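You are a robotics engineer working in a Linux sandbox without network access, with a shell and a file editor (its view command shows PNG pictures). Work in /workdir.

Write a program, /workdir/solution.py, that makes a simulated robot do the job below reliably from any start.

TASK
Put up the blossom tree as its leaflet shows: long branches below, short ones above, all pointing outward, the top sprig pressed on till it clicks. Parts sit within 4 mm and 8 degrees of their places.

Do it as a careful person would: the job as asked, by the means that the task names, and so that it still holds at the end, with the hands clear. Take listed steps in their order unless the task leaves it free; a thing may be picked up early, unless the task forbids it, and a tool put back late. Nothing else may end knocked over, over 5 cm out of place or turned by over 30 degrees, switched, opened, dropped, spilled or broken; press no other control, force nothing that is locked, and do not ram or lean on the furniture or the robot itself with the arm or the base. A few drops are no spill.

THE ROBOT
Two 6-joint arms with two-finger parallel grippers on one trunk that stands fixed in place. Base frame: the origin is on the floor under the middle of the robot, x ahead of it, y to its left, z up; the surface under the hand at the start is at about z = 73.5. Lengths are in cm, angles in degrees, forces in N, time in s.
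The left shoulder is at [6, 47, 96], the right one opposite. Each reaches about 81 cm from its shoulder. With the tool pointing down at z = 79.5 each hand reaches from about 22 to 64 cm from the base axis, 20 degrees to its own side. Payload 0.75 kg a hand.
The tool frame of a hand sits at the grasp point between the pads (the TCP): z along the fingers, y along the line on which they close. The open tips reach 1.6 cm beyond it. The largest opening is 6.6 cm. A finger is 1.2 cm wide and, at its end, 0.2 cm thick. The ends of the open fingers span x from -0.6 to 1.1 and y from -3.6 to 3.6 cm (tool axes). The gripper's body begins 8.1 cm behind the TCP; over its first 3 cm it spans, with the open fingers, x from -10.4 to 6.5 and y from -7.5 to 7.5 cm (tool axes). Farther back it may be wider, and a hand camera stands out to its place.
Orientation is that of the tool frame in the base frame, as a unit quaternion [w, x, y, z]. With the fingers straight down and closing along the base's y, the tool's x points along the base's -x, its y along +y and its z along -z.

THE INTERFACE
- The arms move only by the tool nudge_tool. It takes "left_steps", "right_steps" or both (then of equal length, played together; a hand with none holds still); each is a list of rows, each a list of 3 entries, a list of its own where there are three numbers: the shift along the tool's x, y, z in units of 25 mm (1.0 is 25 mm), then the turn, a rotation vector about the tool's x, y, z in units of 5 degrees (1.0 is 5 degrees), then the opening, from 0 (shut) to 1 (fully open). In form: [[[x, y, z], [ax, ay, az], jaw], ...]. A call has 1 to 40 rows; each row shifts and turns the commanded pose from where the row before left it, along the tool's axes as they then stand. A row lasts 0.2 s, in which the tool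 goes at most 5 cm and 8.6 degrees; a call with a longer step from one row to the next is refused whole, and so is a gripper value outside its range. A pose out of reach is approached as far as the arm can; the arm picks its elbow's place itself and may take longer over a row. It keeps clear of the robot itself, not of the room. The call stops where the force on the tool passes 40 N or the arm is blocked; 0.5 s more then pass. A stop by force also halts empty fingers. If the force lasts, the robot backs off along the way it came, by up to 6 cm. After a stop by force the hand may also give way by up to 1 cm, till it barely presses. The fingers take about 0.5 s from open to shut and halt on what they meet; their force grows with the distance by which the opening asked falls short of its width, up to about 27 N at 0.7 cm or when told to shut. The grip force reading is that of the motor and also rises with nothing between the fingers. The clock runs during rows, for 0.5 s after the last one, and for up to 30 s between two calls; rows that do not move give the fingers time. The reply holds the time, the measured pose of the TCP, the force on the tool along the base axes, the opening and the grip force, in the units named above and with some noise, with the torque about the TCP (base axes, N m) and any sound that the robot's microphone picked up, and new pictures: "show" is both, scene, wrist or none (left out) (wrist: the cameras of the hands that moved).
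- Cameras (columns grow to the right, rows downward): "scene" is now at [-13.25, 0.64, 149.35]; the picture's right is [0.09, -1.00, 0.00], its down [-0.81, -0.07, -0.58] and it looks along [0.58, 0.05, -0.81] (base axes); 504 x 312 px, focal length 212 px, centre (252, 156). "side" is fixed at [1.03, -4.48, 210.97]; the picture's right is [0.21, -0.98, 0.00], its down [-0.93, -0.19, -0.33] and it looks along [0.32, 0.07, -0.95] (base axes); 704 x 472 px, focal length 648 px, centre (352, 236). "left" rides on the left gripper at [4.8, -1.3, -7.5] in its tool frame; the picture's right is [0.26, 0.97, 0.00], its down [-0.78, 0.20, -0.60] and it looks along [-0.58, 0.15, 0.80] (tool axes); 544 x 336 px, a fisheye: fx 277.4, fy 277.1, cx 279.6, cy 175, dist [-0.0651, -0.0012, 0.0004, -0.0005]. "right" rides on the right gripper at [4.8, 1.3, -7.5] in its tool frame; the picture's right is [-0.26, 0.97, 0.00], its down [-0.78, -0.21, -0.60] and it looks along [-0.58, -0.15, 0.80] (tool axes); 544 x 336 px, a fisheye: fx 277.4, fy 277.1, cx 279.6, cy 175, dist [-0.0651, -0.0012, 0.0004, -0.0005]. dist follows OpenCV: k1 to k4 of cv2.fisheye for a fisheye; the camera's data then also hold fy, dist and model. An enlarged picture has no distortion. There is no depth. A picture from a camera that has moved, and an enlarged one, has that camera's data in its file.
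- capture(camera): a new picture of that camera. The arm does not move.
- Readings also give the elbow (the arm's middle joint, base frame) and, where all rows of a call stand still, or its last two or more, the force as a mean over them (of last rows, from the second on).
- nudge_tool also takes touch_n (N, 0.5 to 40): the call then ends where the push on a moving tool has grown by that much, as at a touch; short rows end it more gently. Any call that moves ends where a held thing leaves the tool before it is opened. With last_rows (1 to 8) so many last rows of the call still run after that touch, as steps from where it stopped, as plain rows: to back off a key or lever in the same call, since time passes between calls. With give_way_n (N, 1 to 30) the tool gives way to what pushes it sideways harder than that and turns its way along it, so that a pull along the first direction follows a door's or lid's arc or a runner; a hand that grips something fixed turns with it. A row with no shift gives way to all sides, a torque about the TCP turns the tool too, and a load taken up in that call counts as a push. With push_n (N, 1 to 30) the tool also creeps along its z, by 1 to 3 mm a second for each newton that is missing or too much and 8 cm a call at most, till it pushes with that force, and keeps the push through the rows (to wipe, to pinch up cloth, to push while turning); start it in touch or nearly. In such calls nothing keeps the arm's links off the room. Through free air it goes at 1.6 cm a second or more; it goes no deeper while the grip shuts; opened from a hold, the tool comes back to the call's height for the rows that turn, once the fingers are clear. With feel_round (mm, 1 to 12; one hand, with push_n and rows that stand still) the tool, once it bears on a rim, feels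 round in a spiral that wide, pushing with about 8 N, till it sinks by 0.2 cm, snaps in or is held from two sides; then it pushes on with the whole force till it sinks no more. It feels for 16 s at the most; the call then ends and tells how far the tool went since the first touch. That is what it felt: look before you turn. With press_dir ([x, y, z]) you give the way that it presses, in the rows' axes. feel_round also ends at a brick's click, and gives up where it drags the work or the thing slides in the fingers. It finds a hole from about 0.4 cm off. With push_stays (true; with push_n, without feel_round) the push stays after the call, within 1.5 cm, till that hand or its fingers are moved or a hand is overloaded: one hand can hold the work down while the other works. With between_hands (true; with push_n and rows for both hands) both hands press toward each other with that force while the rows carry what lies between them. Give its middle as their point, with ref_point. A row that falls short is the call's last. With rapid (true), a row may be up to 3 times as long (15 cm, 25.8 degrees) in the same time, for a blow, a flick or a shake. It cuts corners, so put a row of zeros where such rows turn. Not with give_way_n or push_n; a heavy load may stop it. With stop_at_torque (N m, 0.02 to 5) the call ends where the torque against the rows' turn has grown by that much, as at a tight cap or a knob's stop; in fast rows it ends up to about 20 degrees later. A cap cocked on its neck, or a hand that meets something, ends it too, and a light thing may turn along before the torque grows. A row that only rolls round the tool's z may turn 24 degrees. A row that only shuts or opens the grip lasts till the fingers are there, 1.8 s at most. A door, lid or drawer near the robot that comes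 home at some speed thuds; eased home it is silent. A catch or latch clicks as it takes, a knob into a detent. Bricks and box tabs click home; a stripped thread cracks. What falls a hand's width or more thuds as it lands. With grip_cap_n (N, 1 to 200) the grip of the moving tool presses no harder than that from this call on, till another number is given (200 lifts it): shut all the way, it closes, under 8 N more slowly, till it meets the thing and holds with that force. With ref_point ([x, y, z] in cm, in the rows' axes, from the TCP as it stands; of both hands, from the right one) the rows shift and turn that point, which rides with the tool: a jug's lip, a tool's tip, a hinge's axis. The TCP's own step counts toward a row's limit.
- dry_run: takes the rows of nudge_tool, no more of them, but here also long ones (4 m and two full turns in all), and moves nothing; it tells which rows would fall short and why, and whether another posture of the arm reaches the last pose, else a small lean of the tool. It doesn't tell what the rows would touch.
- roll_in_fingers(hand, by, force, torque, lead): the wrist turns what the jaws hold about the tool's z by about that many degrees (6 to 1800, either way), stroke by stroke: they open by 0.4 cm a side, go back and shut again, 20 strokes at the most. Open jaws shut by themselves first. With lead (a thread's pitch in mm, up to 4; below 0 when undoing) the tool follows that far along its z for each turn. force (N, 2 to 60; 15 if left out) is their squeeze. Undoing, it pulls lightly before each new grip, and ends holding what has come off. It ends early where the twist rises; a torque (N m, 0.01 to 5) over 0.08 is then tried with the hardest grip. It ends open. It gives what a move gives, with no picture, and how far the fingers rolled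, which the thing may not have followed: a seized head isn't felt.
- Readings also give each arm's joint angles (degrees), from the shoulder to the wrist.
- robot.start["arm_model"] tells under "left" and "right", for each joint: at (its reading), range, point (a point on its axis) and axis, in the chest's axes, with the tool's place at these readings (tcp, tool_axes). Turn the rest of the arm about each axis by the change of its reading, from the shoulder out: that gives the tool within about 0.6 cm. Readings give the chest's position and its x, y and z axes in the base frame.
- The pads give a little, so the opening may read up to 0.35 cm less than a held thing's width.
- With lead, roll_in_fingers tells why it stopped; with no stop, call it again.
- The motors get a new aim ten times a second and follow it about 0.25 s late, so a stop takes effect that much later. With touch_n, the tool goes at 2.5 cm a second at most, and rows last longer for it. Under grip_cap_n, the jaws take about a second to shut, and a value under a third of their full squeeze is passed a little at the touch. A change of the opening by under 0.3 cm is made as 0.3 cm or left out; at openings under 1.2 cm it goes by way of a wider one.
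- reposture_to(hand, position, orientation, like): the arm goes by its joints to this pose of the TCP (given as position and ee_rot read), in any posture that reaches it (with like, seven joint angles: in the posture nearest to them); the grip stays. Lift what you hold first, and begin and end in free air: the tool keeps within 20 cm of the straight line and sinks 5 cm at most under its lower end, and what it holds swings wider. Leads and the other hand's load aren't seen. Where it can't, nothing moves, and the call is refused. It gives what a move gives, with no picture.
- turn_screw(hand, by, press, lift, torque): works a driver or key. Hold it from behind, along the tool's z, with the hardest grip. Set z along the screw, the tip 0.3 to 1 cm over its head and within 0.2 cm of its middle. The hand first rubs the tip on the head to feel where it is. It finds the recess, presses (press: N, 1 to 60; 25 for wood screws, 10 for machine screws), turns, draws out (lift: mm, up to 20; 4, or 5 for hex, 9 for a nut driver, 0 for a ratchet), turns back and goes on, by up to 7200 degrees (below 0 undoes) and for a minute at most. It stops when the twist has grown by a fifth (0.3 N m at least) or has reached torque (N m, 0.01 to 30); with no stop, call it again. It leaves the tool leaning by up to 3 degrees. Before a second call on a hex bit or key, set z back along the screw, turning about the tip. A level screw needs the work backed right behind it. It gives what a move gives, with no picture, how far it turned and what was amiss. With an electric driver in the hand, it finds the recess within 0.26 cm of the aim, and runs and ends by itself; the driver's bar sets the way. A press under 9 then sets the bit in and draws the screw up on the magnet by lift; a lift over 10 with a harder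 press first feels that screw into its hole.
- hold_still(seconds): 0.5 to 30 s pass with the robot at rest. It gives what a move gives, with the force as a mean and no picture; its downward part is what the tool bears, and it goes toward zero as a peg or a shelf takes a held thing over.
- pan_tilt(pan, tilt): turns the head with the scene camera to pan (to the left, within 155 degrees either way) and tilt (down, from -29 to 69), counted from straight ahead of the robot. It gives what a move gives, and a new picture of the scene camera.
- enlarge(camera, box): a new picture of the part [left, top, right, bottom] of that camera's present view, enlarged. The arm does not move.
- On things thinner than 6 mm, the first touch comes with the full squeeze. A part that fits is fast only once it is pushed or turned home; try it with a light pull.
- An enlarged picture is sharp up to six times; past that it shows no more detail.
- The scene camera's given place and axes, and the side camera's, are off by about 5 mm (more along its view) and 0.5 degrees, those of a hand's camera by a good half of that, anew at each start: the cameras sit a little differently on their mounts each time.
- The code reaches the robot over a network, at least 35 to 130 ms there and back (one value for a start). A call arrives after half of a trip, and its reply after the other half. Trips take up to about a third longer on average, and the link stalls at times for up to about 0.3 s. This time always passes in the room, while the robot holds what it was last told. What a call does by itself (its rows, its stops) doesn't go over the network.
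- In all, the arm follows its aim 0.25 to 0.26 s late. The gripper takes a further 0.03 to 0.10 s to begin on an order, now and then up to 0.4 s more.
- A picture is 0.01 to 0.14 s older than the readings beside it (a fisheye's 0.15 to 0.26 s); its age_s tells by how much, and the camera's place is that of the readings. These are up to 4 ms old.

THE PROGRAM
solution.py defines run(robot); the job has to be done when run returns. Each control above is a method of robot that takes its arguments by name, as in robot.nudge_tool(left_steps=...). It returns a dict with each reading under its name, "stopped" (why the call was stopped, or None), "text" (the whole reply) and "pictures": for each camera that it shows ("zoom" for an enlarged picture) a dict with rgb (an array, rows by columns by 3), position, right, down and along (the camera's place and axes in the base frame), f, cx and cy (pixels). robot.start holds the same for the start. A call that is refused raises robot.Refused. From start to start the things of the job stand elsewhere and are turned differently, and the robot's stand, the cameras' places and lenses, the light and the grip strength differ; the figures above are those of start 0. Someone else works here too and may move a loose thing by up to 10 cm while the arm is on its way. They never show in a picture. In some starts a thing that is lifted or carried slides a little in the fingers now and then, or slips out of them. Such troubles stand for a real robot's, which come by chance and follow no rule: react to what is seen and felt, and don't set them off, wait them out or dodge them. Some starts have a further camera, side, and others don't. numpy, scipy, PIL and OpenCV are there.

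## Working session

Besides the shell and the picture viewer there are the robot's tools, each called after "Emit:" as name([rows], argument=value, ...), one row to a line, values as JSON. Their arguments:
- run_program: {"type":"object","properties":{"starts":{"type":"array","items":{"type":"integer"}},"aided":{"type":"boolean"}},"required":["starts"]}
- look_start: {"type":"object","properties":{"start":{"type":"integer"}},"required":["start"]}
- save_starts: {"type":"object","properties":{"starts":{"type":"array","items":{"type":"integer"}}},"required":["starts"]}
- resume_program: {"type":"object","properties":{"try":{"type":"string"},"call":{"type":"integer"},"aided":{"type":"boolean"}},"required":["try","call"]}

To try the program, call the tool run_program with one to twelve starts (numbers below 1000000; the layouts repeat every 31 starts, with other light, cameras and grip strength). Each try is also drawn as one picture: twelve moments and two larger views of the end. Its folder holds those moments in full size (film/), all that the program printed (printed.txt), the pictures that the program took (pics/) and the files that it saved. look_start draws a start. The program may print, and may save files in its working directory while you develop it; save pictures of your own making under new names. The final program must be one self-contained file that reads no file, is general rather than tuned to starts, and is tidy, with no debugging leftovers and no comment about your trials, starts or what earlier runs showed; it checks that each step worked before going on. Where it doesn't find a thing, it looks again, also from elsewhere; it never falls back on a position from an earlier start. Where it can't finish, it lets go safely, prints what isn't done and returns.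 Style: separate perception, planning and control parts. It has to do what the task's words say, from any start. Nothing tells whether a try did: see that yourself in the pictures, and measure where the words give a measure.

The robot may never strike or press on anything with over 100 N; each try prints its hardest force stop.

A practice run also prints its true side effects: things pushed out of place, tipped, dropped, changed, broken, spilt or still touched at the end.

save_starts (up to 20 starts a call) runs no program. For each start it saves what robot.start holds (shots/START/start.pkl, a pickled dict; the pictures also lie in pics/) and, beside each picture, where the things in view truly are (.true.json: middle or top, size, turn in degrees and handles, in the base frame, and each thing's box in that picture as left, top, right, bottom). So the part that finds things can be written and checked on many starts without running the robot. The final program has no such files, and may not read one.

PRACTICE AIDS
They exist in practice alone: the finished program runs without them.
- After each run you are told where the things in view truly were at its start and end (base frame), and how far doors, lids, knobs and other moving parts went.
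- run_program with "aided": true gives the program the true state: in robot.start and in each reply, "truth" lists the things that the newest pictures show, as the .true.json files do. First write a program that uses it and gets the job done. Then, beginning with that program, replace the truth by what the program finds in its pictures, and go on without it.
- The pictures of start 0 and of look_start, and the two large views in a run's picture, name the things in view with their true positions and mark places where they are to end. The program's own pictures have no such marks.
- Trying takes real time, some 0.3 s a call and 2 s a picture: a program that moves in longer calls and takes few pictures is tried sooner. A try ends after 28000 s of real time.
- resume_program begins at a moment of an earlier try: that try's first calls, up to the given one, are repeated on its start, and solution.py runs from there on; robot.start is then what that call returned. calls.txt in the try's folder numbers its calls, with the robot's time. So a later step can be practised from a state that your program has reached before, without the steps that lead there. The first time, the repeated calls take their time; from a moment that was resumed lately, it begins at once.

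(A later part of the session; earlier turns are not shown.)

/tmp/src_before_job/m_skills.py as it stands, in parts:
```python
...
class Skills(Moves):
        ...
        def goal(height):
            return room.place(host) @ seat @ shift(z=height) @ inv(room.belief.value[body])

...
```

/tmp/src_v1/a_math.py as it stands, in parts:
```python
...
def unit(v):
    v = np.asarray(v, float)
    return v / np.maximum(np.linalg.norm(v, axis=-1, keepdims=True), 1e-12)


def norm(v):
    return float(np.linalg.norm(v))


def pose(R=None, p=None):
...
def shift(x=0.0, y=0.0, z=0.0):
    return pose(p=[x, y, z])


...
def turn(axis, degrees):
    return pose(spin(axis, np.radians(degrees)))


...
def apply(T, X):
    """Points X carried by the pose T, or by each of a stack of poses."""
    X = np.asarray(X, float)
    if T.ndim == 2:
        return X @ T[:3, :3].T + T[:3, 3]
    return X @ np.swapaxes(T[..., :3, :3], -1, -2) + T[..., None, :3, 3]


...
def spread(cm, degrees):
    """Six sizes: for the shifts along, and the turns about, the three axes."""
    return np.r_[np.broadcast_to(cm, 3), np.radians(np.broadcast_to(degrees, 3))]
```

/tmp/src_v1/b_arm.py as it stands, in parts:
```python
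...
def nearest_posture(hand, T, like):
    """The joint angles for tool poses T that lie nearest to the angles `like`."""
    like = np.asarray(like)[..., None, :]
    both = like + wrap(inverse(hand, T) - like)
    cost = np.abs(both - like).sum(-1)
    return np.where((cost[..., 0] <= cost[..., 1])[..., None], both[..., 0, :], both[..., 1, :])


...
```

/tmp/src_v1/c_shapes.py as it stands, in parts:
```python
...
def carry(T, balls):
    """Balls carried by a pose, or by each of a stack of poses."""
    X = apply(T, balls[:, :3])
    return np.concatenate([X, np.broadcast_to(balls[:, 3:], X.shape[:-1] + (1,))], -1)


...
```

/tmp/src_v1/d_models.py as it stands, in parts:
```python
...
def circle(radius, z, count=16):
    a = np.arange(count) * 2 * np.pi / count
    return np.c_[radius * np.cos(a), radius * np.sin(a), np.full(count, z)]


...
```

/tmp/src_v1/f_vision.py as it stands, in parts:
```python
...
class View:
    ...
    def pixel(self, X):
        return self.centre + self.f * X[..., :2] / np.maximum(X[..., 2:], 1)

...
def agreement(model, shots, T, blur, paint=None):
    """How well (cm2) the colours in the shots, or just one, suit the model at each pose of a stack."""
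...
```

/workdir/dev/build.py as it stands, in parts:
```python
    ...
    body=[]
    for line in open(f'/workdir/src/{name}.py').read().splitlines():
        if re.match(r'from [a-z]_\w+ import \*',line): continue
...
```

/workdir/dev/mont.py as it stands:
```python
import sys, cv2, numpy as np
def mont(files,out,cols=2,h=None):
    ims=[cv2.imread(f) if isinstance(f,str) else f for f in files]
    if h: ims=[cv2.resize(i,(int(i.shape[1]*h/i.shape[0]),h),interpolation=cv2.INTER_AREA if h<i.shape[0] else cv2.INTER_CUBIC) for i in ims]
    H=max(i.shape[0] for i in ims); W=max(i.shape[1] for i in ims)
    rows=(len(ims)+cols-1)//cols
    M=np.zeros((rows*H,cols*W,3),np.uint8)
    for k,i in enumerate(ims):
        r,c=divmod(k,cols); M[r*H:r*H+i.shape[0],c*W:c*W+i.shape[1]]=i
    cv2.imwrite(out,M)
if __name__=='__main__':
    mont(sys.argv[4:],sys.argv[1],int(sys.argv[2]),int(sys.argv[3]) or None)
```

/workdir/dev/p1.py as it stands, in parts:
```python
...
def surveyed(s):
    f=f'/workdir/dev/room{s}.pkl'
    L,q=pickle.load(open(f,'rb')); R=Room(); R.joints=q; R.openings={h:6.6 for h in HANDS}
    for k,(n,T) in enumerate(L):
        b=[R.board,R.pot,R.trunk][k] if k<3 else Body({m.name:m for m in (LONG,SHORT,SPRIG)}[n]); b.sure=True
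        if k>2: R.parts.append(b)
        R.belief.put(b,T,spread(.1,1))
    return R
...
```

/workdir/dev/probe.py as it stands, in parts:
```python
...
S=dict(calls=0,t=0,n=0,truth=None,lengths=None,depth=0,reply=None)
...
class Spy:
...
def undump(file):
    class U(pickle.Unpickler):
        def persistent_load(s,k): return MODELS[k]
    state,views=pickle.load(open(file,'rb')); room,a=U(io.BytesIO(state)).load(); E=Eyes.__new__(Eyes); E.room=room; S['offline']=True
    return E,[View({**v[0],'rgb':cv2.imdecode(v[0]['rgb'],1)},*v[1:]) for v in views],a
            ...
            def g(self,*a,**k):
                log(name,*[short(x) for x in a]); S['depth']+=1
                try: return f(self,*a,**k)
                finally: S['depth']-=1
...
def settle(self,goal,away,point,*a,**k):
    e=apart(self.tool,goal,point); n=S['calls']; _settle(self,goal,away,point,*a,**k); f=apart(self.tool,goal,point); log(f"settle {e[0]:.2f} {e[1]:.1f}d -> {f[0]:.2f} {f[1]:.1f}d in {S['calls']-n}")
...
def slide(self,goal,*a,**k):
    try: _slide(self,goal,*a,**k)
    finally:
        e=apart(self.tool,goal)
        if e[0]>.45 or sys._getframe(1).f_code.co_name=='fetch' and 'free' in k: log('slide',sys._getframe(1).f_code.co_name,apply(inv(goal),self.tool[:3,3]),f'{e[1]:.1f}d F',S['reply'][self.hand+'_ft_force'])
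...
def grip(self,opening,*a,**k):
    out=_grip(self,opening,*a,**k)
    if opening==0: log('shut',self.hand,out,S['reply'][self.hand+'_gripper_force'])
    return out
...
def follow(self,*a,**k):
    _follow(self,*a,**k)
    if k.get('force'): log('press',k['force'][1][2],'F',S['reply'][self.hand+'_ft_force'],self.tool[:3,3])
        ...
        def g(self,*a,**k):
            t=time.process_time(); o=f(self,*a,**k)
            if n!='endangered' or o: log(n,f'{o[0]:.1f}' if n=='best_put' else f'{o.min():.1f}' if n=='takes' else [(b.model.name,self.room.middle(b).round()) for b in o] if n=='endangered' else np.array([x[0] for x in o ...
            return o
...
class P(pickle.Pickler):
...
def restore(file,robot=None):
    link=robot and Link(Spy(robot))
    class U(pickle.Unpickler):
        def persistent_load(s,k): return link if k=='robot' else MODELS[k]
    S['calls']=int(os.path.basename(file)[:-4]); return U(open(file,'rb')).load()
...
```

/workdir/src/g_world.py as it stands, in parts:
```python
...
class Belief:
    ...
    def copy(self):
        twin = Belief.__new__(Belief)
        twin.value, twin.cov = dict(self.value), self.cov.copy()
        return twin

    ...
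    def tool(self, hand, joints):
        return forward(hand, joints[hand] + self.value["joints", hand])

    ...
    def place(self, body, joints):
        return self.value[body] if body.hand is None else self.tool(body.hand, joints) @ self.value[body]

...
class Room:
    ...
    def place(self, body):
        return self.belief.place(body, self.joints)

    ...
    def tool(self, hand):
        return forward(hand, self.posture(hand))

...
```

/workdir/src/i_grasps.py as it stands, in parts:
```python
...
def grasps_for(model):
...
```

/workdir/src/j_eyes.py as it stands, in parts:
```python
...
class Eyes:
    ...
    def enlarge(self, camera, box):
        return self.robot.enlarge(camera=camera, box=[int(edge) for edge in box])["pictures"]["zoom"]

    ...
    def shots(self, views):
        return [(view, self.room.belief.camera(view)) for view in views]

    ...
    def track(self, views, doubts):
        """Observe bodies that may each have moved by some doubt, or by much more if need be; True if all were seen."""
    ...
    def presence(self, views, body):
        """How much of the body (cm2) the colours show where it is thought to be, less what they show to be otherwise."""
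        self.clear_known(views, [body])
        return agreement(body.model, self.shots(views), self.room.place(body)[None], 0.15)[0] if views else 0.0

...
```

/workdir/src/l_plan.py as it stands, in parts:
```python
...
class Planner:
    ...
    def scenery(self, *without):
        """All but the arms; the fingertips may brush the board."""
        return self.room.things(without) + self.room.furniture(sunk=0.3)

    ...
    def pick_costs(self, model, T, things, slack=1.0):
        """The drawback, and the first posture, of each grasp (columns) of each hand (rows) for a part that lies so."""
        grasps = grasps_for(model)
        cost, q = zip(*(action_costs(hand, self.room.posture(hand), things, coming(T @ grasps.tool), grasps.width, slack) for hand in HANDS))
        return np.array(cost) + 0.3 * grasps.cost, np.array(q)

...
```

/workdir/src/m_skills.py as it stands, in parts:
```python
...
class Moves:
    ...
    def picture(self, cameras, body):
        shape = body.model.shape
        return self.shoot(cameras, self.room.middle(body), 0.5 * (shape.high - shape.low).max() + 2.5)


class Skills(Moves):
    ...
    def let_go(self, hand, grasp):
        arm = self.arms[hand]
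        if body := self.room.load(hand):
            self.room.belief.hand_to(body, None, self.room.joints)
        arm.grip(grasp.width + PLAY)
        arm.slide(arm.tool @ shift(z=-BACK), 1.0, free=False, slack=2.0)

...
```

View /workdir/runs/021_start1/film.png

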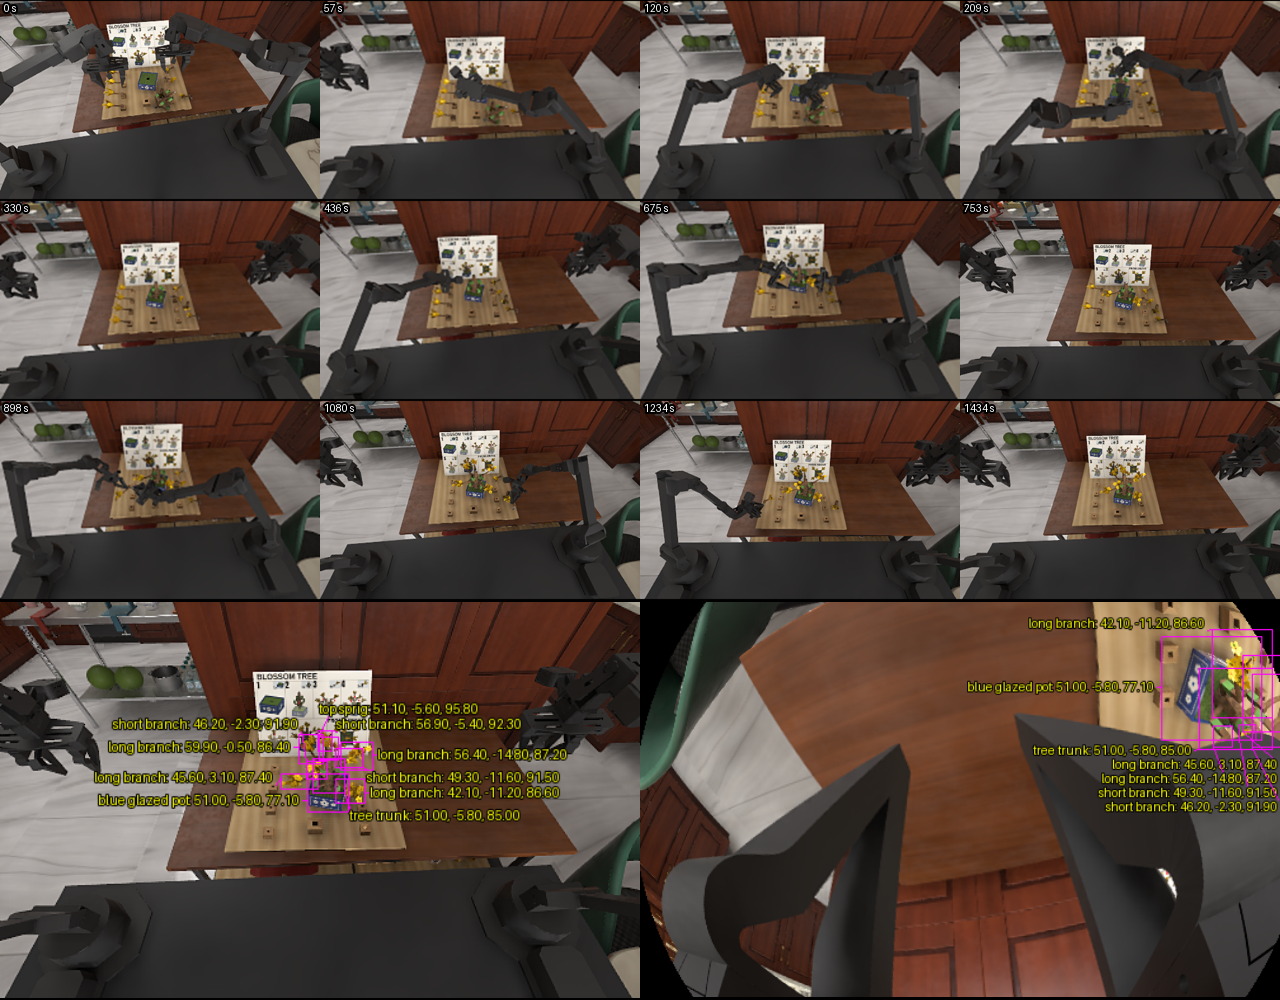

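```bash
cd /workdir; grep -B4 -E "not where it was" runs/021_start1/log.txt | cut -c1-170 | head -30; grep -B4 -E "not where it was" runs/021_start19/log.txt | cut -c1-170; ls runs/021_start1/ov | grep -E "^0(125|143|178|227|270)"; dev/py dev/mont.py /tmp/m.png 2 440 runs/021_start1/ov/0125_long.jpg runs/021_start1/ov/0143_long.jpg runs/021_start1/ov/0178_long.jpg runs/021_start1/ov/0227_long.jpg
```

```text
[123 219s] seats [0.89 0.   0.89 0.89]
[123 219s] pick_up long left site0 cost 1.8
[125 231s]  obs l:lo 3/3 -> long LOST
[125 231s]  obs l:lo 3/3 -> long LOST
[125 231s]  SETBACK the long is not where it was
--
[141 250s] seats [0.87 0.   0.87 0.87]
[141 250s] pick_up long left site0 cost 1.9
[143 261s]  obs l:lo 2/2 -> long LOST
[143 261s]  obs l:lo 3/3 -> long LOST
[143 261s]  SETBACK the long is not where it was
--
[155 277s] seats [0.96 0.   0.96 0.96]
[155 277s] pick_up long left site0 cost 2.0
[157 285s]  obs l:lo 2/2 -> long LOST
[157 285s]  obs l:lo 2/2 -> long LOST
[157 285s]  SETBACK the long is not where it was
--
[176 317s] seats [0.92 0.   0.92 0.92]
[176 317s] pick_up long left site0 cost 3.4
[178 325s]  obs l:lo 2/2 -> long LOST
[178 325s]  obs l:lo 2/2 -> long LOST
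[178 325s]  SETBACK the long is not where it was
--
[197 351s] seats [0.91 0.   0.91 0.91]
[197 351s] pick_up long left site0 cost 3.7
[199 363s]  obs l:lo 2/2 -> long LOST
[199 363s]  obs l:lo 2/2 -> long LOST
[199 363s]  SETBACK the long is not where it was
--
[181 356s]  shut right 1.42 25.9
[182 360s]  slide slide_tree [ 0.07 -1.86 -0.55] 2.3d F [10.3, 1.2, -4.0]
[186 363s]  obs r:tr 21/42 s:tr 80/107 r:po 22/66 s:po 35/78 -> trunk 0.31cm 3.6d  pot LOST
[186 363s]  obs r:tr 31/46 s:tr 81/108 r:po 27/66 s:po 29/77 -> trunk 0.29cm 3.7d  pot LOST
[186 363s]  SETBACK the tree is not where it was slid to
--
[204 402s]  shut right 1.39 25.8
[205 405s]  slide slide_tree [ 0.05 -1.71 -0.89] 2.5d F [-2.6, -3.7, 3.3]
[209 409s]  obs r:tr 26/51 s:tr 100/129 r:po 17/43 s:po 39/93 -> trunk 0.23cm 3.7d  pot LOST
[209 409s]  obs r:tr 26/51 s:tr 100/129 r:po 9/47 s:po 34/91 -> trunk 0.23cm 3.7d  pot LOST
[209 409s]  SETBACK the tree is not where it was slid to
--
[300 576s] seats [0. 0.]
[300 576s] pick_up long left site0 cost 9.2
[302 583s]  obs l:lo 2/3 -> long LOST
[302 583s]  obs l:lo 2/3 -> long LOST
[302 583s]  SETBACK the long is not where it was
--
[323 622s] seats [0.01 0.  ]
[323 622s] pick_up long left site0 cost 10.4
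[325 631s]  obs l:lo 2/2 -> long LOST
[325 631s]  obs l:lo 2/2 -> long LOST
[325 631s]  SETBACK the long is not where it was
--
[668 1216s] takes 4.7
[668 1216s] hand_over sprig site0 [ 46  31  84  85  23 152] [ 26  48  97 111 100 -88]
[672 1232s]  obs l:sp 1/6 r:sp 5/10 -> sprig LOST
[672 1232s]  obs l:sp 1/5 r:sp 6/8 -> sprig LOST
[672 1232s]  SETBACK the sprig is not where it was
0125_long.jpg
0143_long.jpg
0178_long.jpg
0227_long.jpg
0270_long.jpg
```

View /tmp/m.png

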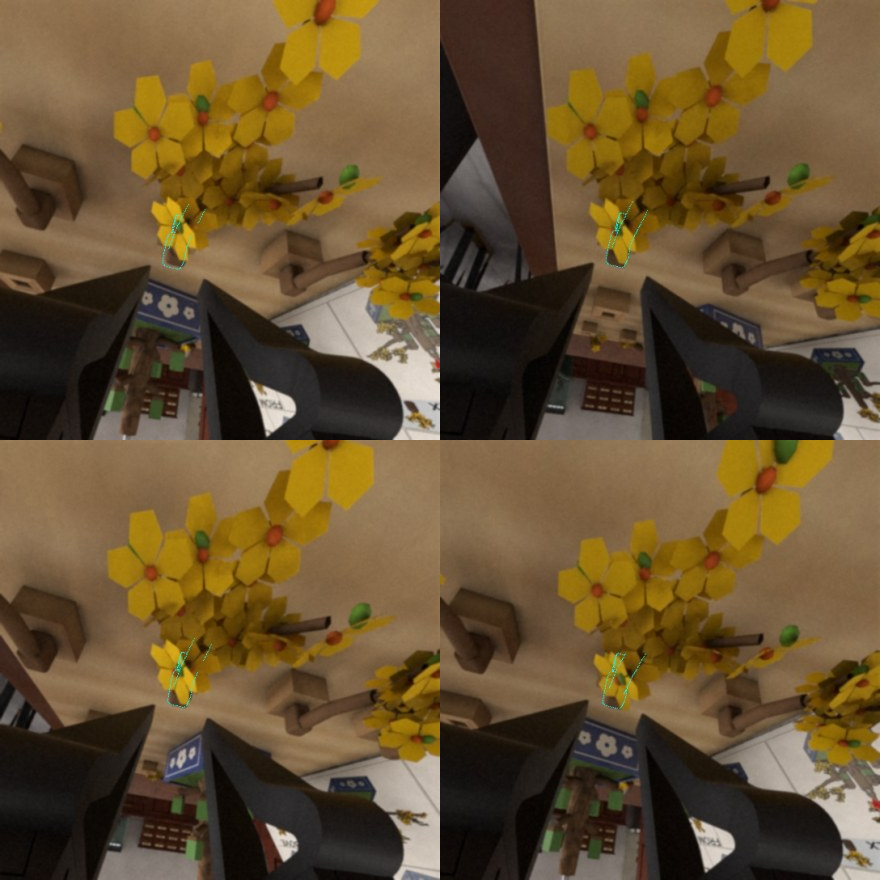

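```bash
cd /workdir; sed -n 110,253p src/f_vision.py; sed -n 60,138p src/d_models.py
```

```text
    def evidence(self, blur):
        """Maps of how well each pixel suits a point of each paint of the kit, then a point beside that paint."""
        if blur not in self.maps:
            hidden = self.layer("finger") + 0.6 * self.layer("bloom") + 0.6 * self.layer("hole")
            stack = np.concatenate([np.minimum(2 * self.chance[:KIT_PAINTS] - 1 + hidden, 1), -self.chance[:KIT_PAINTS]])
            stack[PAINTS.index("peg")] += 0.7 * self.layer("holder")
            stack[:, self.covered] = 0
            for image in stack:
                image[...] = self.blurred(image, blur)
            stack[:, [0, -1]] = stack[:, :, [0, -1]] = 0
            self.maps[blur] = stack
        return self.maps[blur]

    def edges(self, model, T, reach, hides=None):
        """Seek the model's outline near where the pose T puts it: points, edge pixels, normals, found, and not hidden."""
        X, along, outward, paint = model.outline(inv(T)[:3, 3], EDGE_SPACING / self.scale)
        Y = apply(T, X)
        uv = self.pixel(Y)
        keep = self.holds(uv, 5) & (Y[:, 2] > 3)
        if hides and keep.any():
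            keep &= ~hides(Y)
        X, along, outward, paint, uv = X[keep], along[keep], outward[keep], paint[keep, None], uv[keep]
        if not len(X):
            return X, uv, uv, keep[:0], keep[:0]
        tangent = unit(self.pixel(apply(T, X + 0.01 * along)) - uv)
        normal = tangent[:, ::-1] * [-1, 1]
        out = np.sign(((self.pixel(apply(T, X + 0.01 * outward)) - uv) * normal).sum(1))
        normal *= np.where(out < 0, -1, 1)[:, None]
        reach = round(max(2, reach * self.scale))
        s = np.arange(-reach - 1, reach + 1.01, 0.5)
        spots = uv[:, None] + normal[:, None] * s[:, None]
        profile = sum(sample(self.smooth, spots + k * tangent[:, None]) for k in (-1.5, 0, 1.5)) / 3
        slope = (profile[:, 2:] - profile[:, :-2]) / (profile.mean((1, 2))[:, None, None] + 10)
        grey = slope.mean(2)
        strength = np.sqrt(grey ** 2 + 4 * ((slope - grey[..., None]) ** 2).sum(2))
        a, b, c, s, spots = strength[:, :-2], strength[:, 1:-1], strength[:, 2:], s[2:-2], spots[:, 2:-2]
        beside = [spots + k * normal[:, None] * max(2.0, 0.1 * self.scale) for k in (-1, 1)]
        inner, outer = (self.read(self.chance, paint, at) for at in beside)
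        suits = np.where(out[:, None] == 0, np.minimum(inner, outer), inner * (1 - 0.5 * outer))
        suits = np.where(paint == PAINTS.index("hole"), grey[:, 1:-1] > 0, suits)
        finger, bloom = (np.maximum(*(self.read(self.chance, PAINTS.index(name), at) for at in beside)) for name in ("finger", "bloom"))
        hidden = (finger > 0.5) & (inner < 0.5) | (bloom > 0.5)
        score = ((b > a) & (b >= c) & (b > 0.025) & ~hidden) * np.minimum(b, 0.15) * (0.15 + suits) * np.exp(-(s / reach) ** 2)
        i, k = np.arange(len(X)), score.argmax(1)
        offset = s[k] + 0.25 * np.clip((a - c)[i, k] / np.minimum((a - 2 * b + c)[i, k], -1e-9), -2, 2)
        return X, uv + normal * offset[:, None], normal, (score[i, k] > 0) & (suits[i, k] > 0.08), ~hidden[:, len(s) // 2]


def edge_terms(view, camera, T, model, marks, reach):
    """Normal equations for the thing's pose from the edge points found; and the lengths (cm) matched and open to view."""
    X, edge, normal, found, open_ = marks
    Y = apply(inv(camera) @ T, X)
    miss = ((view.pixel(Y) - edge) * normal).sum(1) * Y[:, 2] / view.f
    slope = np.c_[normal, -(normal * Y[:, :2]).sum(1) / Y[:, 2]] @ camera[:3, :3].T
    J = np.c_[slope, np.cross((X - model.shape.middle) @ T[:3, :3].T, slope)]
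    length, blur = EDGE_SPACING / view.scale, 1 / view.scale
    weight = found * length / (0.02 ** 2 + (0.3 * blur) ** 2) / (1 + (miss / max(0.4 * reach, 0.8 * blur)) ** 2) ** 2
    matched = found & open_ & (np.abs(miss) < max(CLOSE_ENOUGH, 0.8 * blur))
    return (J.T * weight) @ J, (J.T * weight) @ miss, length * np.array([matched.sum(), open_.sum()])


def snap(model, shots, T, screens, reaches=(0.45, 0.3, 0.2, 0.12, 0.08)):
    """Pull a pose onto the edges in the shots (view, camera pose); also gives the lengths matched and open to view."""
    tether, total = np.diag(spread(0.2, 5) ** -2), np.zeros(6)
    for reach in reaches:
        marks = [view.edges(model, inv(camera) @ T, reach, hides) for (view, camera), hides in zip(shots, screens)]
        for _ in range(2):
            H, g, lengths = map(sum, zip(*(edge_terms(view, camera, T, model, m, reach) for (view, camera), m in zip(shots, marks))))
            step = -np.linalg.solve(H + tether, g + tether @ total)
            T, total = moved(T, step, apply(T, model.shape.middle)), total + step
    return T, lengths / len(shots)


def agreement(model, shots, T, blur, paint=None):
    """How well (cm2) the colours in the shots, or just one, suit the model at each pose of a stack."""
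    points, layers, weights = model.looks
    total = np.zeros(len(T))
    for view, camera in shots:
        for first in range(0, len(T), 2000):
            M = (inv(camera) @ T[first:first + 2000]).astype(np.float32)
            toward = -(apply(M, [model.shape.middle]) @ M[:, :3, :3])[:, 0]
            side = (toward @ model.SIDES.T).argmax(1)
            X = points[side] @ np.swapaxes(M[:, :3, :3], 1, 2) + M[:, None, :3, 3]
            uv = view.centre.astype(np.float32) + np.float32(view.f) * X[..., :2] / np.maximum(X[..., 2:], 1)
            counted = True if paint is None else layers[side] == PAINTS.index(paint)
            total[first:first + 2000] += (view.read(view.evidence(blur), layers[side], uv) * counted).sum(1) * weights[side]
    return total / len(shots)


def jiggle(T, about, steps):
    """Each pose shifted and turned, about a point of the thing, by its row of steps."""
    out, pivot = T.copy(), apply(T, [about])[:, 0]
    out[:, :3, :3] = rot(steps[:, 3:]) @ T[:, :3, :3]
    out[:, :3, 3] = pivot + steps[:, :3] - out[:, :3, :3] @ about
    return out


def distinct(model, T, score, count, gap):
    """The best poses that differ from each other."""
    order = np.argsort(-score)[:40 * count]
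    marks = apply(T[order], model.shape.middle + 4 * np.eye(3) - 1).reshape(len(order), -1)
    kept, open_ = [], np.ones(len(order), bool)
    while open_.any() and len(kept) < count:
        kept.append(open_.argmax())
        open_ &= np.abs(marks - marks[kept[-1]]).max(1) > gap
    return order[kept]


def climb(model, shots, T, prior, stride=spread(0.5, 9), keep=24):
    """From a stack of guesses to the few poses, best first, that the colours and the prior like most."""
    score = agreement(model, shots, T, 0.4) + prior(T)
    for size, blur, count in ((1, 0.4, keep), (0.7, 0.4, keep), (0.5, 0.15, keep // 2), (0.3, 0.15, keep // 3), (0.2, 0.15, 5), (0.12, 0.15, 4)):
        T = T[distinct(model, T, score, count, 1.2)]
        for _ in range(2):
            steps = RANDOM.normal(size=(len(T), 40, 6)) * stride * size
            steps[:, 0] = 0
            tried = jiggle(np.repeat(T, 40, 0), model.shape.middle, steps.reshape(-1, 6))
            scores = (agreement(model, shots, tried, blur) + prior(tried)).reshape(len(T), 40)
            T, score = tried.reshape(-1, 40, 4, 4)[np.arange(len(T)), scores.argmax(1)], scores.max(1)
    order = distinct(model, T, score, 4, 1.2)
    return T[order], score[order]


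@lru_cache(maxsize=None)
def all_turns():
    """Orientations about 14 degrees apart."""
    poles = np.array([frame(np.zeros(3), z, [0.6, 0.7, 0.1]) for z in sphere_points(200)])
    return (poles[:, None] @ np.array([turn(2, a) for a in np.arange(0, 360, 15)])).reshape(-1, 4, 4)


def patches(shots, paint, X, size, count):
    """The points, among X, round which the shots show most of a paint."""
    share = np.ones(len(X))
    for view, camera in shots:
        uv = view.pixel(apply(inv(camera), X))
        dense = view.blurred(np.where(view.covered, np.float32(0.06), view.layer(paint) + 0.1 * view.layer("finger")), size)
        value = np.concatenate([view.read(dense[None], 0, part[None])[0] for part in np.array_split(uv, 1 + len(X) // 30000)])
        share *= np.where(view.holds(uv), value, 0.08)
    share, found = share ** (1 / len(shots)), []
    while len(found) < count and share.max() > 0.14:
        found.append(X[share.argmax()])
        share[np.linalg.norm((X - found[-1]) * [1, 1, 0.6], axis=1) < 2.4 * size] = 0
    return found
    along = unit(np.r_[along[:1], along[:-1] + along[1:], along[-1:]])
    rings = [apply(frame(p, z, [0.3, 0.9, 0.01]), circle(r, 0)) for p, z, r in zip(path, along, radii)]
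    return [Solid(rings[i:i + 2], paint, creases=False, joined=(0, 1), **options) for i in range(len(path) - 1)]


def sphere_points(count):
    k = np.arange(count) + 0.5
    z, a = 1 - 2 * k / count, k * np.pi * (3 - 5 ** 0.5)
    return np.c_[np.sqrt(1 - z * z) * np.cos(a), np.sqrt(1 - z * z) * np.sin(a), z]


class Model:
    """A thing of the kit: exact solids for tracing edges, and a rough painted shape for all else."""
    SIDES = sphere_points(160)

    def __init__(self, name, solids, pieces, mark=None, cell=0.3):
        self.name, self.shape, self.mark, self.cell = name, Shape(pieces), mark, cell
        traced = [s for s in solids if s.traced]
        self.ends, self.beside, self.creased, self.outward = (np.concatenate([getattr(s, key) for s in traced])
                                                              for key in ("ends", "beside", "creased", "outward"))
        self.paint, self.sunk = (np.concatenate([[getattr(s, key)] * len(s.ends) for s in traced]) for key in ("paint", "sunk"))
        planes = [s.planes for s in solids if len(s.planes)]
        self.planes, self.first = np.concatenate(planes), np.cumsum([0] + [len(p) for p in planes[:-1]])
        if mark:
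            balls = Shape([piece for piece in pieces if piece[3] == mark]).balls
            self.heart = np.average(balls[:, :3], 0, balls[:, 3] ** 2)

    def squeezed(self, direction, ratio):
        """The model as it looks when a grip has narrowed it."""
        S, twin = np.eye(3) - (1 - ratio) * np.outer(direction, direction), copy(self)
        twin.ends, twin.beside, twin.planes = self.ends @ S, self.beside @ pose(np.linalg.inv(S)), self.planes @ pose(np.linalg.inv(S))
        twin.looks = (self.looks[0] @ S.astype(np.float32), *self.looks[1:])
        return twin

    def outline(self, eye, spacing):
        """Points on the edges that an eye sees: place, direction, outward side (zero on a crease) and paint."""
        front = self.beside @ np.r_[eye, 1] > 0
        rim = front[:, 0] != front[:, 1]
        edges = np.flatnonzero(rim | (front.all(1) & self.creased))
        lengths = np.linalg.norm(self.ends[edges, 1] - self.ends[edges, 0], axis=1)
        marks = np.arange(spacing / 2, lengths.sum(), spacing)
        k = np.searchsorted(np.cumsum(lengths), marks)
        edges, t = edges[k], (np.cumsum(lengths)[k] - marks) / lengths[k]
        along = self.ends[edges, 1] - self.ends[edges, 0]
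        X = self.ends[edges, 0] + along * t[:, None]
        rate = (X - eye).astype(np.float32) @ self.planes[:, :3].T.astype(np.float32)
        cut = -(self.planes @ np.r_[eye, 1]).astype(np.float32) / np.where(rate == 0, 1e-9, rate)
        enter = np.maximum.reduceat(np.where(rate < 0, cut, 0), self.first, 1)
        leave = np.minimum.reduceat(np.where(rate >= 0, cut, 9), self.first, 1)
        slack = np.where(self.sunk[edges], 0.9, 0.03) / np.linalg.norm(X - eye, axis=1)
        seen = ~((enter < leave - 1e-4) & (enter < 1 - slack[:, None])).any(1)
        outward = np.where(self.sunk[edges, None], self.outward[edges], self.outward[edges] * rim[edges, None])
        return X[seen], unit(along[seen]), outward[seen], self.paint[edges[seen]]

    @cached_property
    def looks(self):
        """For each side that it may be seen from: points, and their colour layers and weights, on it and just beside it."""
        shape, cell, random = self.shape, self.cell, np.random.default_rng(1)
        X = grid(*[np.arange(a - cell, b + cell, cell * 0.6) for a, b in zip(shape.low, shape.high)])
        X = X[np.abs(shape.distance(X) + 0.3 * cell) < 0.42 * cell]
        paints = np.array([PAINTS.index(piece[3]) for piece in shape.pieces])[shape.distances(X).argmin(0)]
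        count, out = 130, []
        for side in self.SIDES:
            F = frame(shape.middle, side, [0.6, 0.7, 0.1])
            Y = apply(inv(F), X)
            corner = Y[:, :2].min(0) - 3 * cell
            spot = np.round((Y[:, :2] - corner) / cell).astype(int)
            nearest, order = np.full(spot.max(0) + 4, -1), np.argsort(Y[:, 2])
            nearest[tuple(spot[order].T)] = order
            depth, source = ndimage.distance_transform_edt(nearest < 0, return_indices=True)
            cells = np.argwhere((depth == 0) | ((depth > 1.2) & (depth < 2.3)))
            owner, beside = nearest[tuple(source[:, cells[:, 0], cells[:, 1]])], depth[tuple(cells.T)] > 0
            weight = np.where(paints[owner] == PAINTS.index("bloom"), 0.45, np.where(paints[owner] == PAINTS.index("peg"), 2.0, 1.0))
            layer = paints[owner] + KIT_PAINTS * beside
            order = np.argsort(layer, kind="stable")
            picked = order[np.searchsorted(np.cumsum(weight[order]), (np.arange(count) + random.random(count)) * weight.sum() / count)]
            points = apply(F, np.c_[corner + cells * cell, Y[owner, 2]][picked])
            out.append((points, layer[picked], weight.sum() * cell ** 2 / count))
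        return tuple(np.array(column, np.float32) for column in zip(*out))
```

```bash
cd /workdir; cat > dev/d1.py <<'E'
import sys,glob; sys.path[:0]=['/workdir/dev','/workdir/src']
from probe import *
import probe; probe.log=lambda *a:0
for f in sys.argv[1:]:
    E,views,bodies=undump(f); b=bodies[0]; R=E.room
    p=E.presence(views,b); sh=E.shots(views)
    print(f[-28:],b.model.name,'presence %.1f'%p,{k:round(agreement(b.model,sh,R.place(b)[None],.15,k)[0],1) for k in ('bloom','bark','peg')},'cov',[round(v.covered.mean(),2) for v in views],'scale',[round(v.scale) for v in views])
    v=views[0]; im=v.smooth[:,:,::-1].astype(np.uint8).copy()
    cov=cv2.resize(v.covered.astype(np.uint8),im.shape[1::-1]); im[cov>0]=im[cov>0]//2+[100,0,0]
    for x in carry(inv(sh[0][1])@R.place(b),b.model.shape.balls): cv2.circle(im,tuple(v.pixel(x[:3]).astype(int).tolist()),int(x[3]*v.f/max(x[2],1)),(255,0,255),1)
    cv2.imwrite('/tmp/d1_%d.png'%sys.argv.index(f),im)
E
dev/py dev/d1.py runs/021_start1/dump/0{125,143,178,227}_lost.pkl runs/021_start19/dump/0{302,672}_lost.pkl; dev/py dev/mont.py /tmp/m.png 3 400 /tmp/d1_[1-6].png
```

```text
21_start1/dump/0125_lost.pkl long presence -0.6 {'bloom': np.float64(2.5), 'bark': np.float64(-1.9), 'peg': np.float64(-1.1)} cov [np.float64(0.37)] scale [28]
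21_start1/dump/0143_lost.pkl long presence -0.1 {'bloom': np.float64(2.9), 'bark': np.float64(-2.0), 'peg': np.float64(-1.0)} cov [np.float64(0.3)] scale [28]
21_start1/dump/0178_lost.pkl long presence 0.5 {'bloom': np.float64(2.8), 'bark': np.float64(-2.3), 'peg': np.float64(0.0)} cov [np.float64(0.33)] scale [29]
21_start1/dump/0227_lost.pkl long presence -0.7 {'bloom': np.float64(2.1), 'bark': np.float64(-1.8), 'peg': np.float64(-0.9)} cov [np.float64(0.37)] scale [28]
1_start19/dump/0302_lost.pkl long presence 0.1 {'bloom': np.float64(2.6), 'bark': np.float64(-1.5), 'peg': np.float64(-0.9)} cov [np.float64(0.36)] scale [30]
1_start19/dump/0672_lost.pkl sprig presence 0.1 {'bloom': np.float64(-0.1), 'bark': np.float64(0.3), 'peg': np.float64(0.0)} cov [np.float64(0.63), np.float64(0.56)] scale [39, 36]
```

View /tmp/m.png

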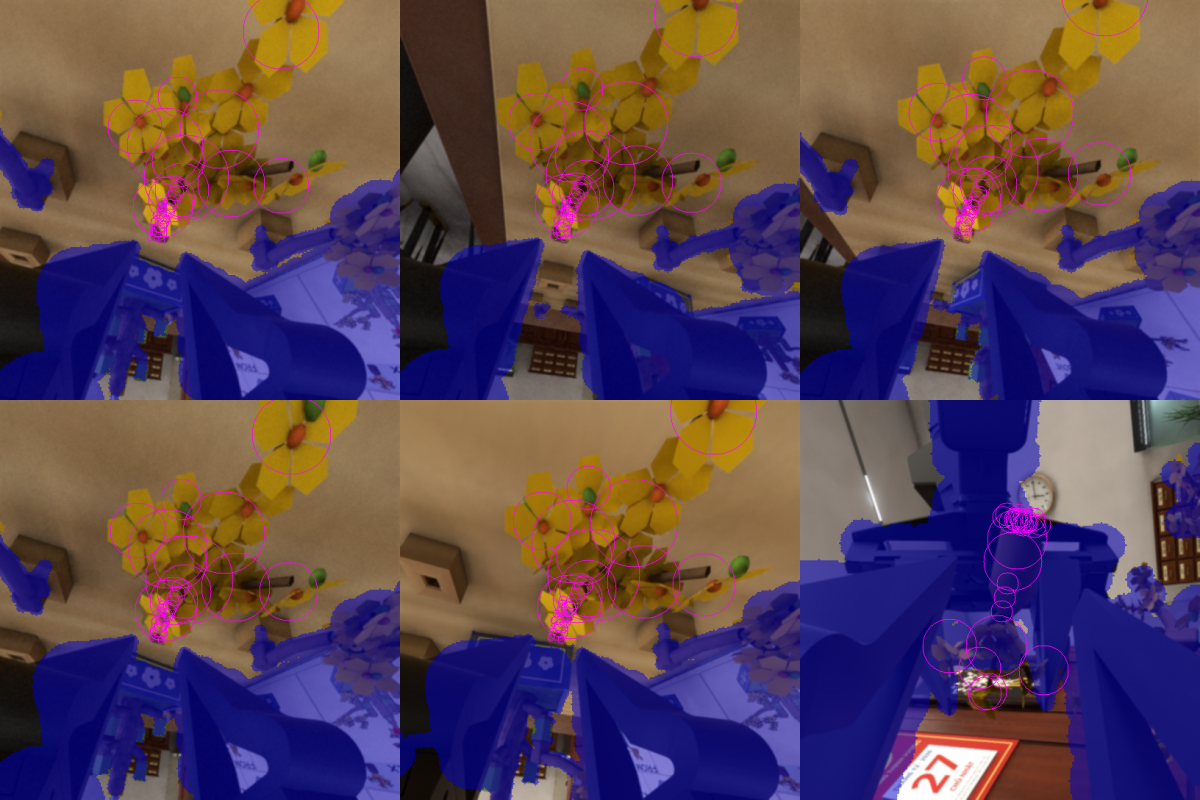

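```bash
cd /workdir; for s in 4 13 19; do echo == $s; grep -E "SETBACK|pick_up|draw_out|hand_over|insert|lay_down|slide_tree|push_in|force|shut|heard" runs/021_start$s/log.txt | grep -A7 -B2 "  draw_out" | grep -vE "hand_over|insert|^--" | cut -c1-120; done | head -150
```

```text
== 4
[77 169s] pick_up trunk right site0 cost 0.4
[83 187s]  shut right 2.22 7.2
[83 187s]  draw_out trunk
[84 189s]   slide draw_out [-0.22 -0.03  0.43] 0.4d F [2.2, 1.2, -5.6]
[85 191s]   slide draw_out [-0.24 -0.13  0.5 ] 0.9d F [-0.4, 0.2, -5.8]
[86 194s]   slide draw_out [-0.22 -0.04  0.48] 1.1d F [-1.1, -0.4, -5.8]
[87 195s]   shut right 2.18 31.3
[111 218s] pick_up short right site1 cost 28.7
[117 234s]  shut right 0.67 32.6
[161 303s] pick_up long left site0 cost 6.5
[166 315s]  shut left 1.38 4.6
[166 315s]  draw_out long
[169 320s]   slide draw_out [ 0.14 -0.16  0.42] 0.4d F [-0.7, 0.0, -4.6]
[170 321s]   shut left 1.3 33.0
[180 341s]  shut right 0.86 33.3
[205 373s] pick_up long left site3 cost 12.1
[210 384s]  shut left 1.02 12.2
[210 384s]  draw_out long
[211 385s]   force left [10.3, -10.2, -9.9] follow
[211 385s]   slide draw_out [0.29 0.65 0.36] 0.6d F [10.3, -10.2, -9.9]
[214 391s]   shut left 0.93 33.3
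[223 404s]  shut right 1.28 33.2
[236 432s]  shut left 0.67 33.0
[277 488s] pick_up long left site2 cost 17.8
[282 499s]  shut left 0.98 5.2
[282 499s]  draw_out long
[283 501s]   slide draw_out [-0.02 -0.8   0.37] 0.7d F [8.8, -6.6, -8.2]
[284 503s]   force left [16.1, -13.3, -12.8] follow
[284 503s]   SETBACK the left hand was held up on its way
[284 503s]   slide draw_out [ 0.17 -1.69  0.73] 1.4d F [16.1, -13.3, -12.8]
[305 543s] pick_up long left site2 cost 17.0
[310 556s]  shut left 0.94 16.6
[310 556s]  draw_out long
[311 558s]   force left [11.0, -8.7, -9.0] follow
[311 558s]   slide draw_out [-0.09  0.86  0.37] 0.5d F [11.0, -8.7, -9.0]
[312 560s]   force left [14.2, -12.6, -14.0] follow
[312 560s]   SETBACK the left hand was held up on its way
[312 560s]   slide draw_out [-0.21  1.85  0.85] 1.6d F [14.2, -12.6, -14.0]
[327 580s] pick_up long left site2 cost 19.4
[332 596s]  shut left 1.62 5.3
[332 596s]  draw_out long
[336 603s]   shut left 0.0 21.4
[336 603s]    SETBACK the long can't be made out in the hand
[337 604s]  shut left 0.0 20.9
[350 622s] pick_up long left site3 cost 21.3
[356 636s]  shut left 0.99 11.1
[356 636s]  draw_out long
[357 637s]   force left [15.5, -11.6, -9.2] follow
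[357 637s]   slide draw_out [0.26 0.69 0.33] 0.4d F [15.5, -11.6, -9.2]
[358 640s]   force left [13.8, -11.1, -12.8] follow
[358 640s]   SETBACK the left hand was held up on its way
[358 640s]   slide draw_out [0.25 1.67 0.59] 1.3d F [13.8, -11.1, -12.8]
[373 660s] pick_up long left site3 cost 21.2
[374 672s]  SETBACK the left arm did not get where it was sent
[387 690s] pick_up long left site3 cost 23.7
[392 708s]  shut left 0.98 9.8
[392 708s]  draw_out long
[393 709s]   force left [16.3, -12.3, -9.2] follow
[393 709s]   slide draw_out [-0.33 -0.62  0.28] 0.7d F [16.3, -12.3, -9.2]
[394 711s]   force left [12.7, -9.4, -12.4] follow
[394 711s]   SETBACK the left hand was held up on its way
[394 711s]   slide draw_out [-0.31 -1.58  0.64] 1.4d F [12.7, -9.4, -12.4]
[412 732s] pick_up long left site2 cost 27.9
[417 747s]  shut left 0.93 15.9
[417 747s]  draw_out long
[418 748s]   force left [16.3, -13.0, -11.0] follow
[418 748s]   slide draw_out [0.03 0.78 0.43] 1.0d F [16.3, -13.0, -11.0]
[419 750s]   force left [17.2, -13.2, -15.8] follow
[419 750s]   SETBACK the left hand was held up on its way
[419 750s]   slide draw_out [-0.21  1.85  0.87] 1.7d F [17.2, -13.2, -15.8]
[435 771s] pick_up long left site2 cost 27.6
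[442 789s]  shut left 0.96 8.2
[442 789s]  draw_out long
[443 791s]   force left [11.3, -10.9, -8.5] follow
[443 791s]   slide draw_out [-0.03  0.52  0.35] 0.6d F [11.3, -10.9, -8.5]
[444 793s]   force left [17.3, -14.0, -15.3] follow
[444 793s]   SETBACK the left hand was held up on its way
[444 793s]   slide draw_out [-0.17  1.56  0.79] 1.3d F [17.3, -14.0, -15.3]
[463 827s] pick_up long left site2 cost 27.8
[469 849s]  shut left 1.38 6.5
[469 849s]  draw_out long
[472 854s]   slide draw_out [-0.16  0.41  0.19] 0.3d F [7.1, -6.6, -6.3]
[473 856s]   shut left 0.0 7.3
[473 856s]    SETBACK the long can't be made out in the hand
[474 857s]  shut left 0.0 7.8
[491 886s] pick_up long left site3 cost 26.7
[497 905s]  shut left 0.91 8.9
[497 905s]  draw_out long
[498 906s]   force left [14.5, -11.7, -9.0] follow
[498 906s]   slide draw_out [-0.32 -0.67  0.24] 0.5d F [14.5, -11.7, -9.0]
[499 909s]   force left [17.2, -13.8, -14.7] follow
[499 909s]   SETBACK the left hand was held up on its way
[499 909s]   slide draw_out [-0.33 -1.65  0.68] 1.4d F [17.2, -13.8, -14.7]
[514 929s] pick_up long left site3 cost 39.1
[521 952s]  shut left 0.93 9.4
[521 952s]  draw_out long
[522 953s]   force left [14.6, -11.0, -8.9] follow
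[522 953s]   slide draw_out [-0.29 -0.63  0.28] 0.7d F [14.6, -11.0, -8.9]
[523 955s]   force left [18.4, -13.6, -14.7] follow
[523 955s]   SETBACK the left hand was held up on its way
[523 955s]   slide draw_out [-0.32 -1.65  0.64] 1.5d F [18.4, -13.6, -14.7]
[537 976s]  SETBACK the left arm did not get where it was sent
[554 1004s] pick_up long left site3 cost 30.9
[559 1018s]  shut left 1.02 9.9
[559 1018s]  draw_out long
[560 1020s]   force left [14.6, -11.6, -11.1] follow
[560 1020s]   slide draw_out [0.22 0.68 0.36] 0.7d F [14.6, -11.6, -11.1]
[562 1024s]   slide draw_out [0.09 0.52 0.23] 0.7d F [6.8, -4.9, -6.2]
[563 1025s]   shut left 0.93 33.1
[574 1045s]  shut right 1.28 33.2
== 13
[113 226s] pick_up short right site0 cost 24.3
[120 244s]  shut right 1.37 8.3
[120 244s]  draw_out short
[124 250s]   shut right 1.3 33.1
[126 250s] lay_down short
[136 272s] pick_up short right site0 cost 24.4
[143 290s]  shut right 1.37 5.5
[143 290s]  draw_out short
[147 297s]   shut right 1.3 32.0
[149 297s] lay_down short
[159 315s] pick_up long left site0 cost 1.1
[164 334s]  shut left 1.3 33.0
[173 353s]   force left [11.4, -13.2, 0.1] follow
[177 355s]   force left [11.2, -13.3, 0.4] follow
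== 19
[338 652s] pick_up long left site2 cost 12.0
[343 665s]  shut left 0.97 7.3
[343 665s]  draw_out long
[345 668s]   slide draw_out [-0.14  0.39  0.3 ] 0.7d F [2.0, -2.9, -4.9]
[347 671s]   shut left 0.91 25.4
[356 687s]  shut right 0.7 26.2
[371 716s]  shut left 1.0 26.0
[412 791s] pick_up long left site3 cost 12.8
[418 806s]  shut left 1.03 10.4
[418 806s]  draw_out long
[419 808s]   force left [14.1, -10.5, -10.4] follow
[419 808s]   slide draw_out [0.26 0.7  0.3 ] 0.6d F [14.1, -10.5, -10.4]
[420 810s]   slide draw_out [0.18 0.4  0.17] 0.4d F [5.2, -4.1, -4.2]
[422 813s]   shut left 0.93 25.2
[432 831s]  shut right 1.29 26.1
```

```bash
cd /workdir; cat dev/exp3.py | head -30; ls runs/021_start4/ck; grep -n "" runs/021_start4/calls.txt | sed -n 276,286p | cut -c1-200
```

```text
from probe import *
def run(robot):
    J=restore('/workdir/runs/018_start17/ck/235.pkl',robot); R,P=J.room,J.planner
    b=[p for p in R.parts if p.model is LONG][0]; g=grasps_for(LONG); hand='left'; arm=J.arms[hand]
    cost,q=P.pick_costs(LONG,R.place(b),P.scenery(b)); cost,q=cost[0],q[0]
    vert=np.abs(g.tool[:,2,1]); out=[]
    for site,lo,hi in ((3,.85,1.1),(3,0,.3),(2,.5,.85),(2,0,.3)):
        c=np.where((g.site==site)&(vert>=lo)&(vert<hi),cost,np.inf); k=c.argmin()
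        if not np.isfinite(c[k]): continue
        G=g.each[k]; print('site',site,'vert %.2f'%vert[k],'tool z in part',G.tool[:3,2],'cost %.1f'%c[k])
        for cap,tilt in ((200,0),(7,0),(200,4),(7,4)):
            try:
                _grip=arm.grip; arm.grip=lambda o,f=200,rest=2:_grip(o,cap if o==0 else 200,rest)
                J.fetch(hand,b,G,nearest_posture(hand,R.place(b)@G.tool@shift(z=-BACK),q[k])); del arm.grip
                T0,B0=arm.tool,R.place(b); F0=np.array(S['reply']['left_ft_force']); txt=f'  cap {cap} tilt {tilt} w {R.openings[hand]} gf {S["reply"]["left_gripper_force"]}'
                for h in (.7,1.5):
                    goal=B0@shift(z=h-1)@turn(1,tilt)@shift(z=1)@inv(B0)@T0
                    arm.slide(goal,.3,rest=2,free=False,slack=5)
                    txt+=f' | up {(R.place(b)[2,3]-B0[2,3]):.2f} F {np.round(S["reply"]["left_ft_force"])}'
                arm.slide(shift(z=-.1)@T0,.4,rest=1,free=False,slack=5); J.let_go(hand,G); R.belief.value[b]=B0; print(txt)
            except Setback as e:
                print('  setback',e)
                if 'grip' in vars(arm): del arm.grip
                if b.hand: J.let_go(hand,G); R.belief.value[b]=B0
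                J.retreat(hand)
11.pkl
111.pkl
126.pkl
138.pkl
161.pkl
172.pkl
185.pkl
205.pkl
216.pkl
228.pkl
241.pkl
254.pkl
277.pkl
296.pkl
323.pkl
346.pkl
369.pkl
383.pkl
408.pkl
431.pkl
455.pkl
483.pkl
510.pkl
534.pkl
546.pkl
565.pkl
579.pkl
592.pkl
606.pkl
630.pkl
638.pkl
675.pkl
683.pkl
695.pkl
715.pkl
723.pkl
737.pkl
750.pkl
773.pkl
783.pkl
789.pkl
801.pkl
833.pkl
89.pkl
276:276 488.4 s enlarge
277:277 488.4 s enlarge
278:278 492.6 s nudge_tool
279:279 492.6 s enlarge
280:280 494.3 s nudge_tool
281:281 496.1 s nudge_tool
282:282 499.1 s nudge_tool
283:283 500.7 s nudge_tool
284:284 502.9 s nudge_tool
285:285 503.9 s nudge_tool
286:286 506.1 s nudge_tool
```

```bash
cd /workdir; cat > dev/exp4.py <<'E'
from probe import *
def run(robot):
    J=restore('/workdir/runs/021_start4/ck/277.pkl',robot); R,P=J.room,J.planner
    b=[p for p in R.parts if p.model is LONG][0]; g=grasps_for(LONG); hand='left'; arm=J.arms[hand]
    cost,q=P.pick_costs(LONG,R.place(b),P.scenery(b)); cost,q=cost[0],q[0]
    vert=np.abs(g.tool[:,2,1])
    def truth():
        J.eyes.enlarge('scene',[100,50,400,300]); return np.array(min((t for t in S['truth'] if 'long' in t['name']),key=lambda t:norm(np.array(t['centre'])-[68.4,12.1,78.8]))['centre'])
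    def path(Ts):
        p=[arm.q]
        for T in Ts: p.append(nearest_posture(hand,T,p[-1]))
        return p
    for site,lo,hi in ((2,.8,1.1),(3,.8,1.1),(2,.3,.8)):
        c=np.where((g.site==site)&(vert>=lo)&(vert<hi),cost,np.inf); k=c.argmin()
        if not np.isfinite(c[k]): continue
        G=g.each[k]; print('site',site,'vert %.2f'%vert[k],'tool z in part',G.tool[:3,2],'cost %.1f'%c[k])
        for name,cap in (('cage',0),('under',8),('wobble',8),('wobble',20),('rock',200),('lean',3),('leanfirst',14)):
            try:
                arm.asked=G.width+PLAY; B0=R.place(b)
                J.go(hand,nearest_posture(hand,B0@G.tool@shift(z=-BACK),q[k]),arm.asked)
                J.eyes.track(J.picture([hand],b),{b:spread(.2,1.5)}); B0=R.place(b); goal=B0@G.tool
                arm.slide(goal@shift(z=-2.4)); arm.settle(goal@shift(z=-2.4),-goal[:3,2],apply(inv(G.tool),G.point),.2); arm.slide(goal,free=False,slack=.8)
                t0=truth()
                if name=='under': arm.slide(shift(z=-.35)@goal,.2,free=False); arm.slide(goal,.12,free=False)
                w=arm.grip(0,cap) if cap else arm.grip(G.width+.35)
                T0=arm.tool; txt=f'  {name} {cap} w {w}'
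                radial=unit((T0[:3,3]-SHOULDER[hand])*[1,1,0])
                def at(h,tilt=0,out=0): return pose(p=out*radial)@B0@shift(z=h-1)@turn(1,tilt)@shift(z=1)@inv(B0)@T0
                if name=='leanfirst': arm.follow(path([at(-.1,t) for t in (2,4,6)]),free=False)
                for h0,h1 in ((0,.75),(.75,1.5)):
                    ts=np.linspace(0,1,25)[1:]; hs=h0+(h1-h0)*ts
                    if name=='cage': Ts=[at(h+.15) for h in hs[3::6]]
                    elif name in('under','lean'): Ts=[at(h,3*min(h/.5,1)) for h in hs[5::6]]
                    elif name=='leanfirst': Ts=[at(h,6) for h in hs[5::6]]
                    elif name=='wobble': Ts=[at(h,2+3*np.sin(4*np.pi*t),.25*np.sin(6*np.pi*t)) for h,t in zip(hs,ts)]
                    elif name=='rock': Ts=[at(h,1.5+3.5*np.sin(6*np.pi*t),.15) for h,t in zip(hs,ts)]
                    arm.follow(path(Ts),rest=2,free=False)
                    txt+=f' | hand {arm.tool[2,3]-T0[2,3]:.2f} part {truth()-t0} F {np.round(S["reply"]["left_ft_force"])}'
                if cap>8: arm.grip(0,5)
                arm.slide(shift(z=-.2)@T0,.4,rest=1,free=False,slack=5); J.let_go(hand,G); print(txt,'back',truth()-t0)
            except Setback as e:
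                print('  setback',name,e); J.let_go(hand,G)
E
cat > solution.py <<'E'
import sys; sys.path[:0]=['/workdir/dev','/workdir/src']
from exp4 import run
E
```

```text
(no output)
```

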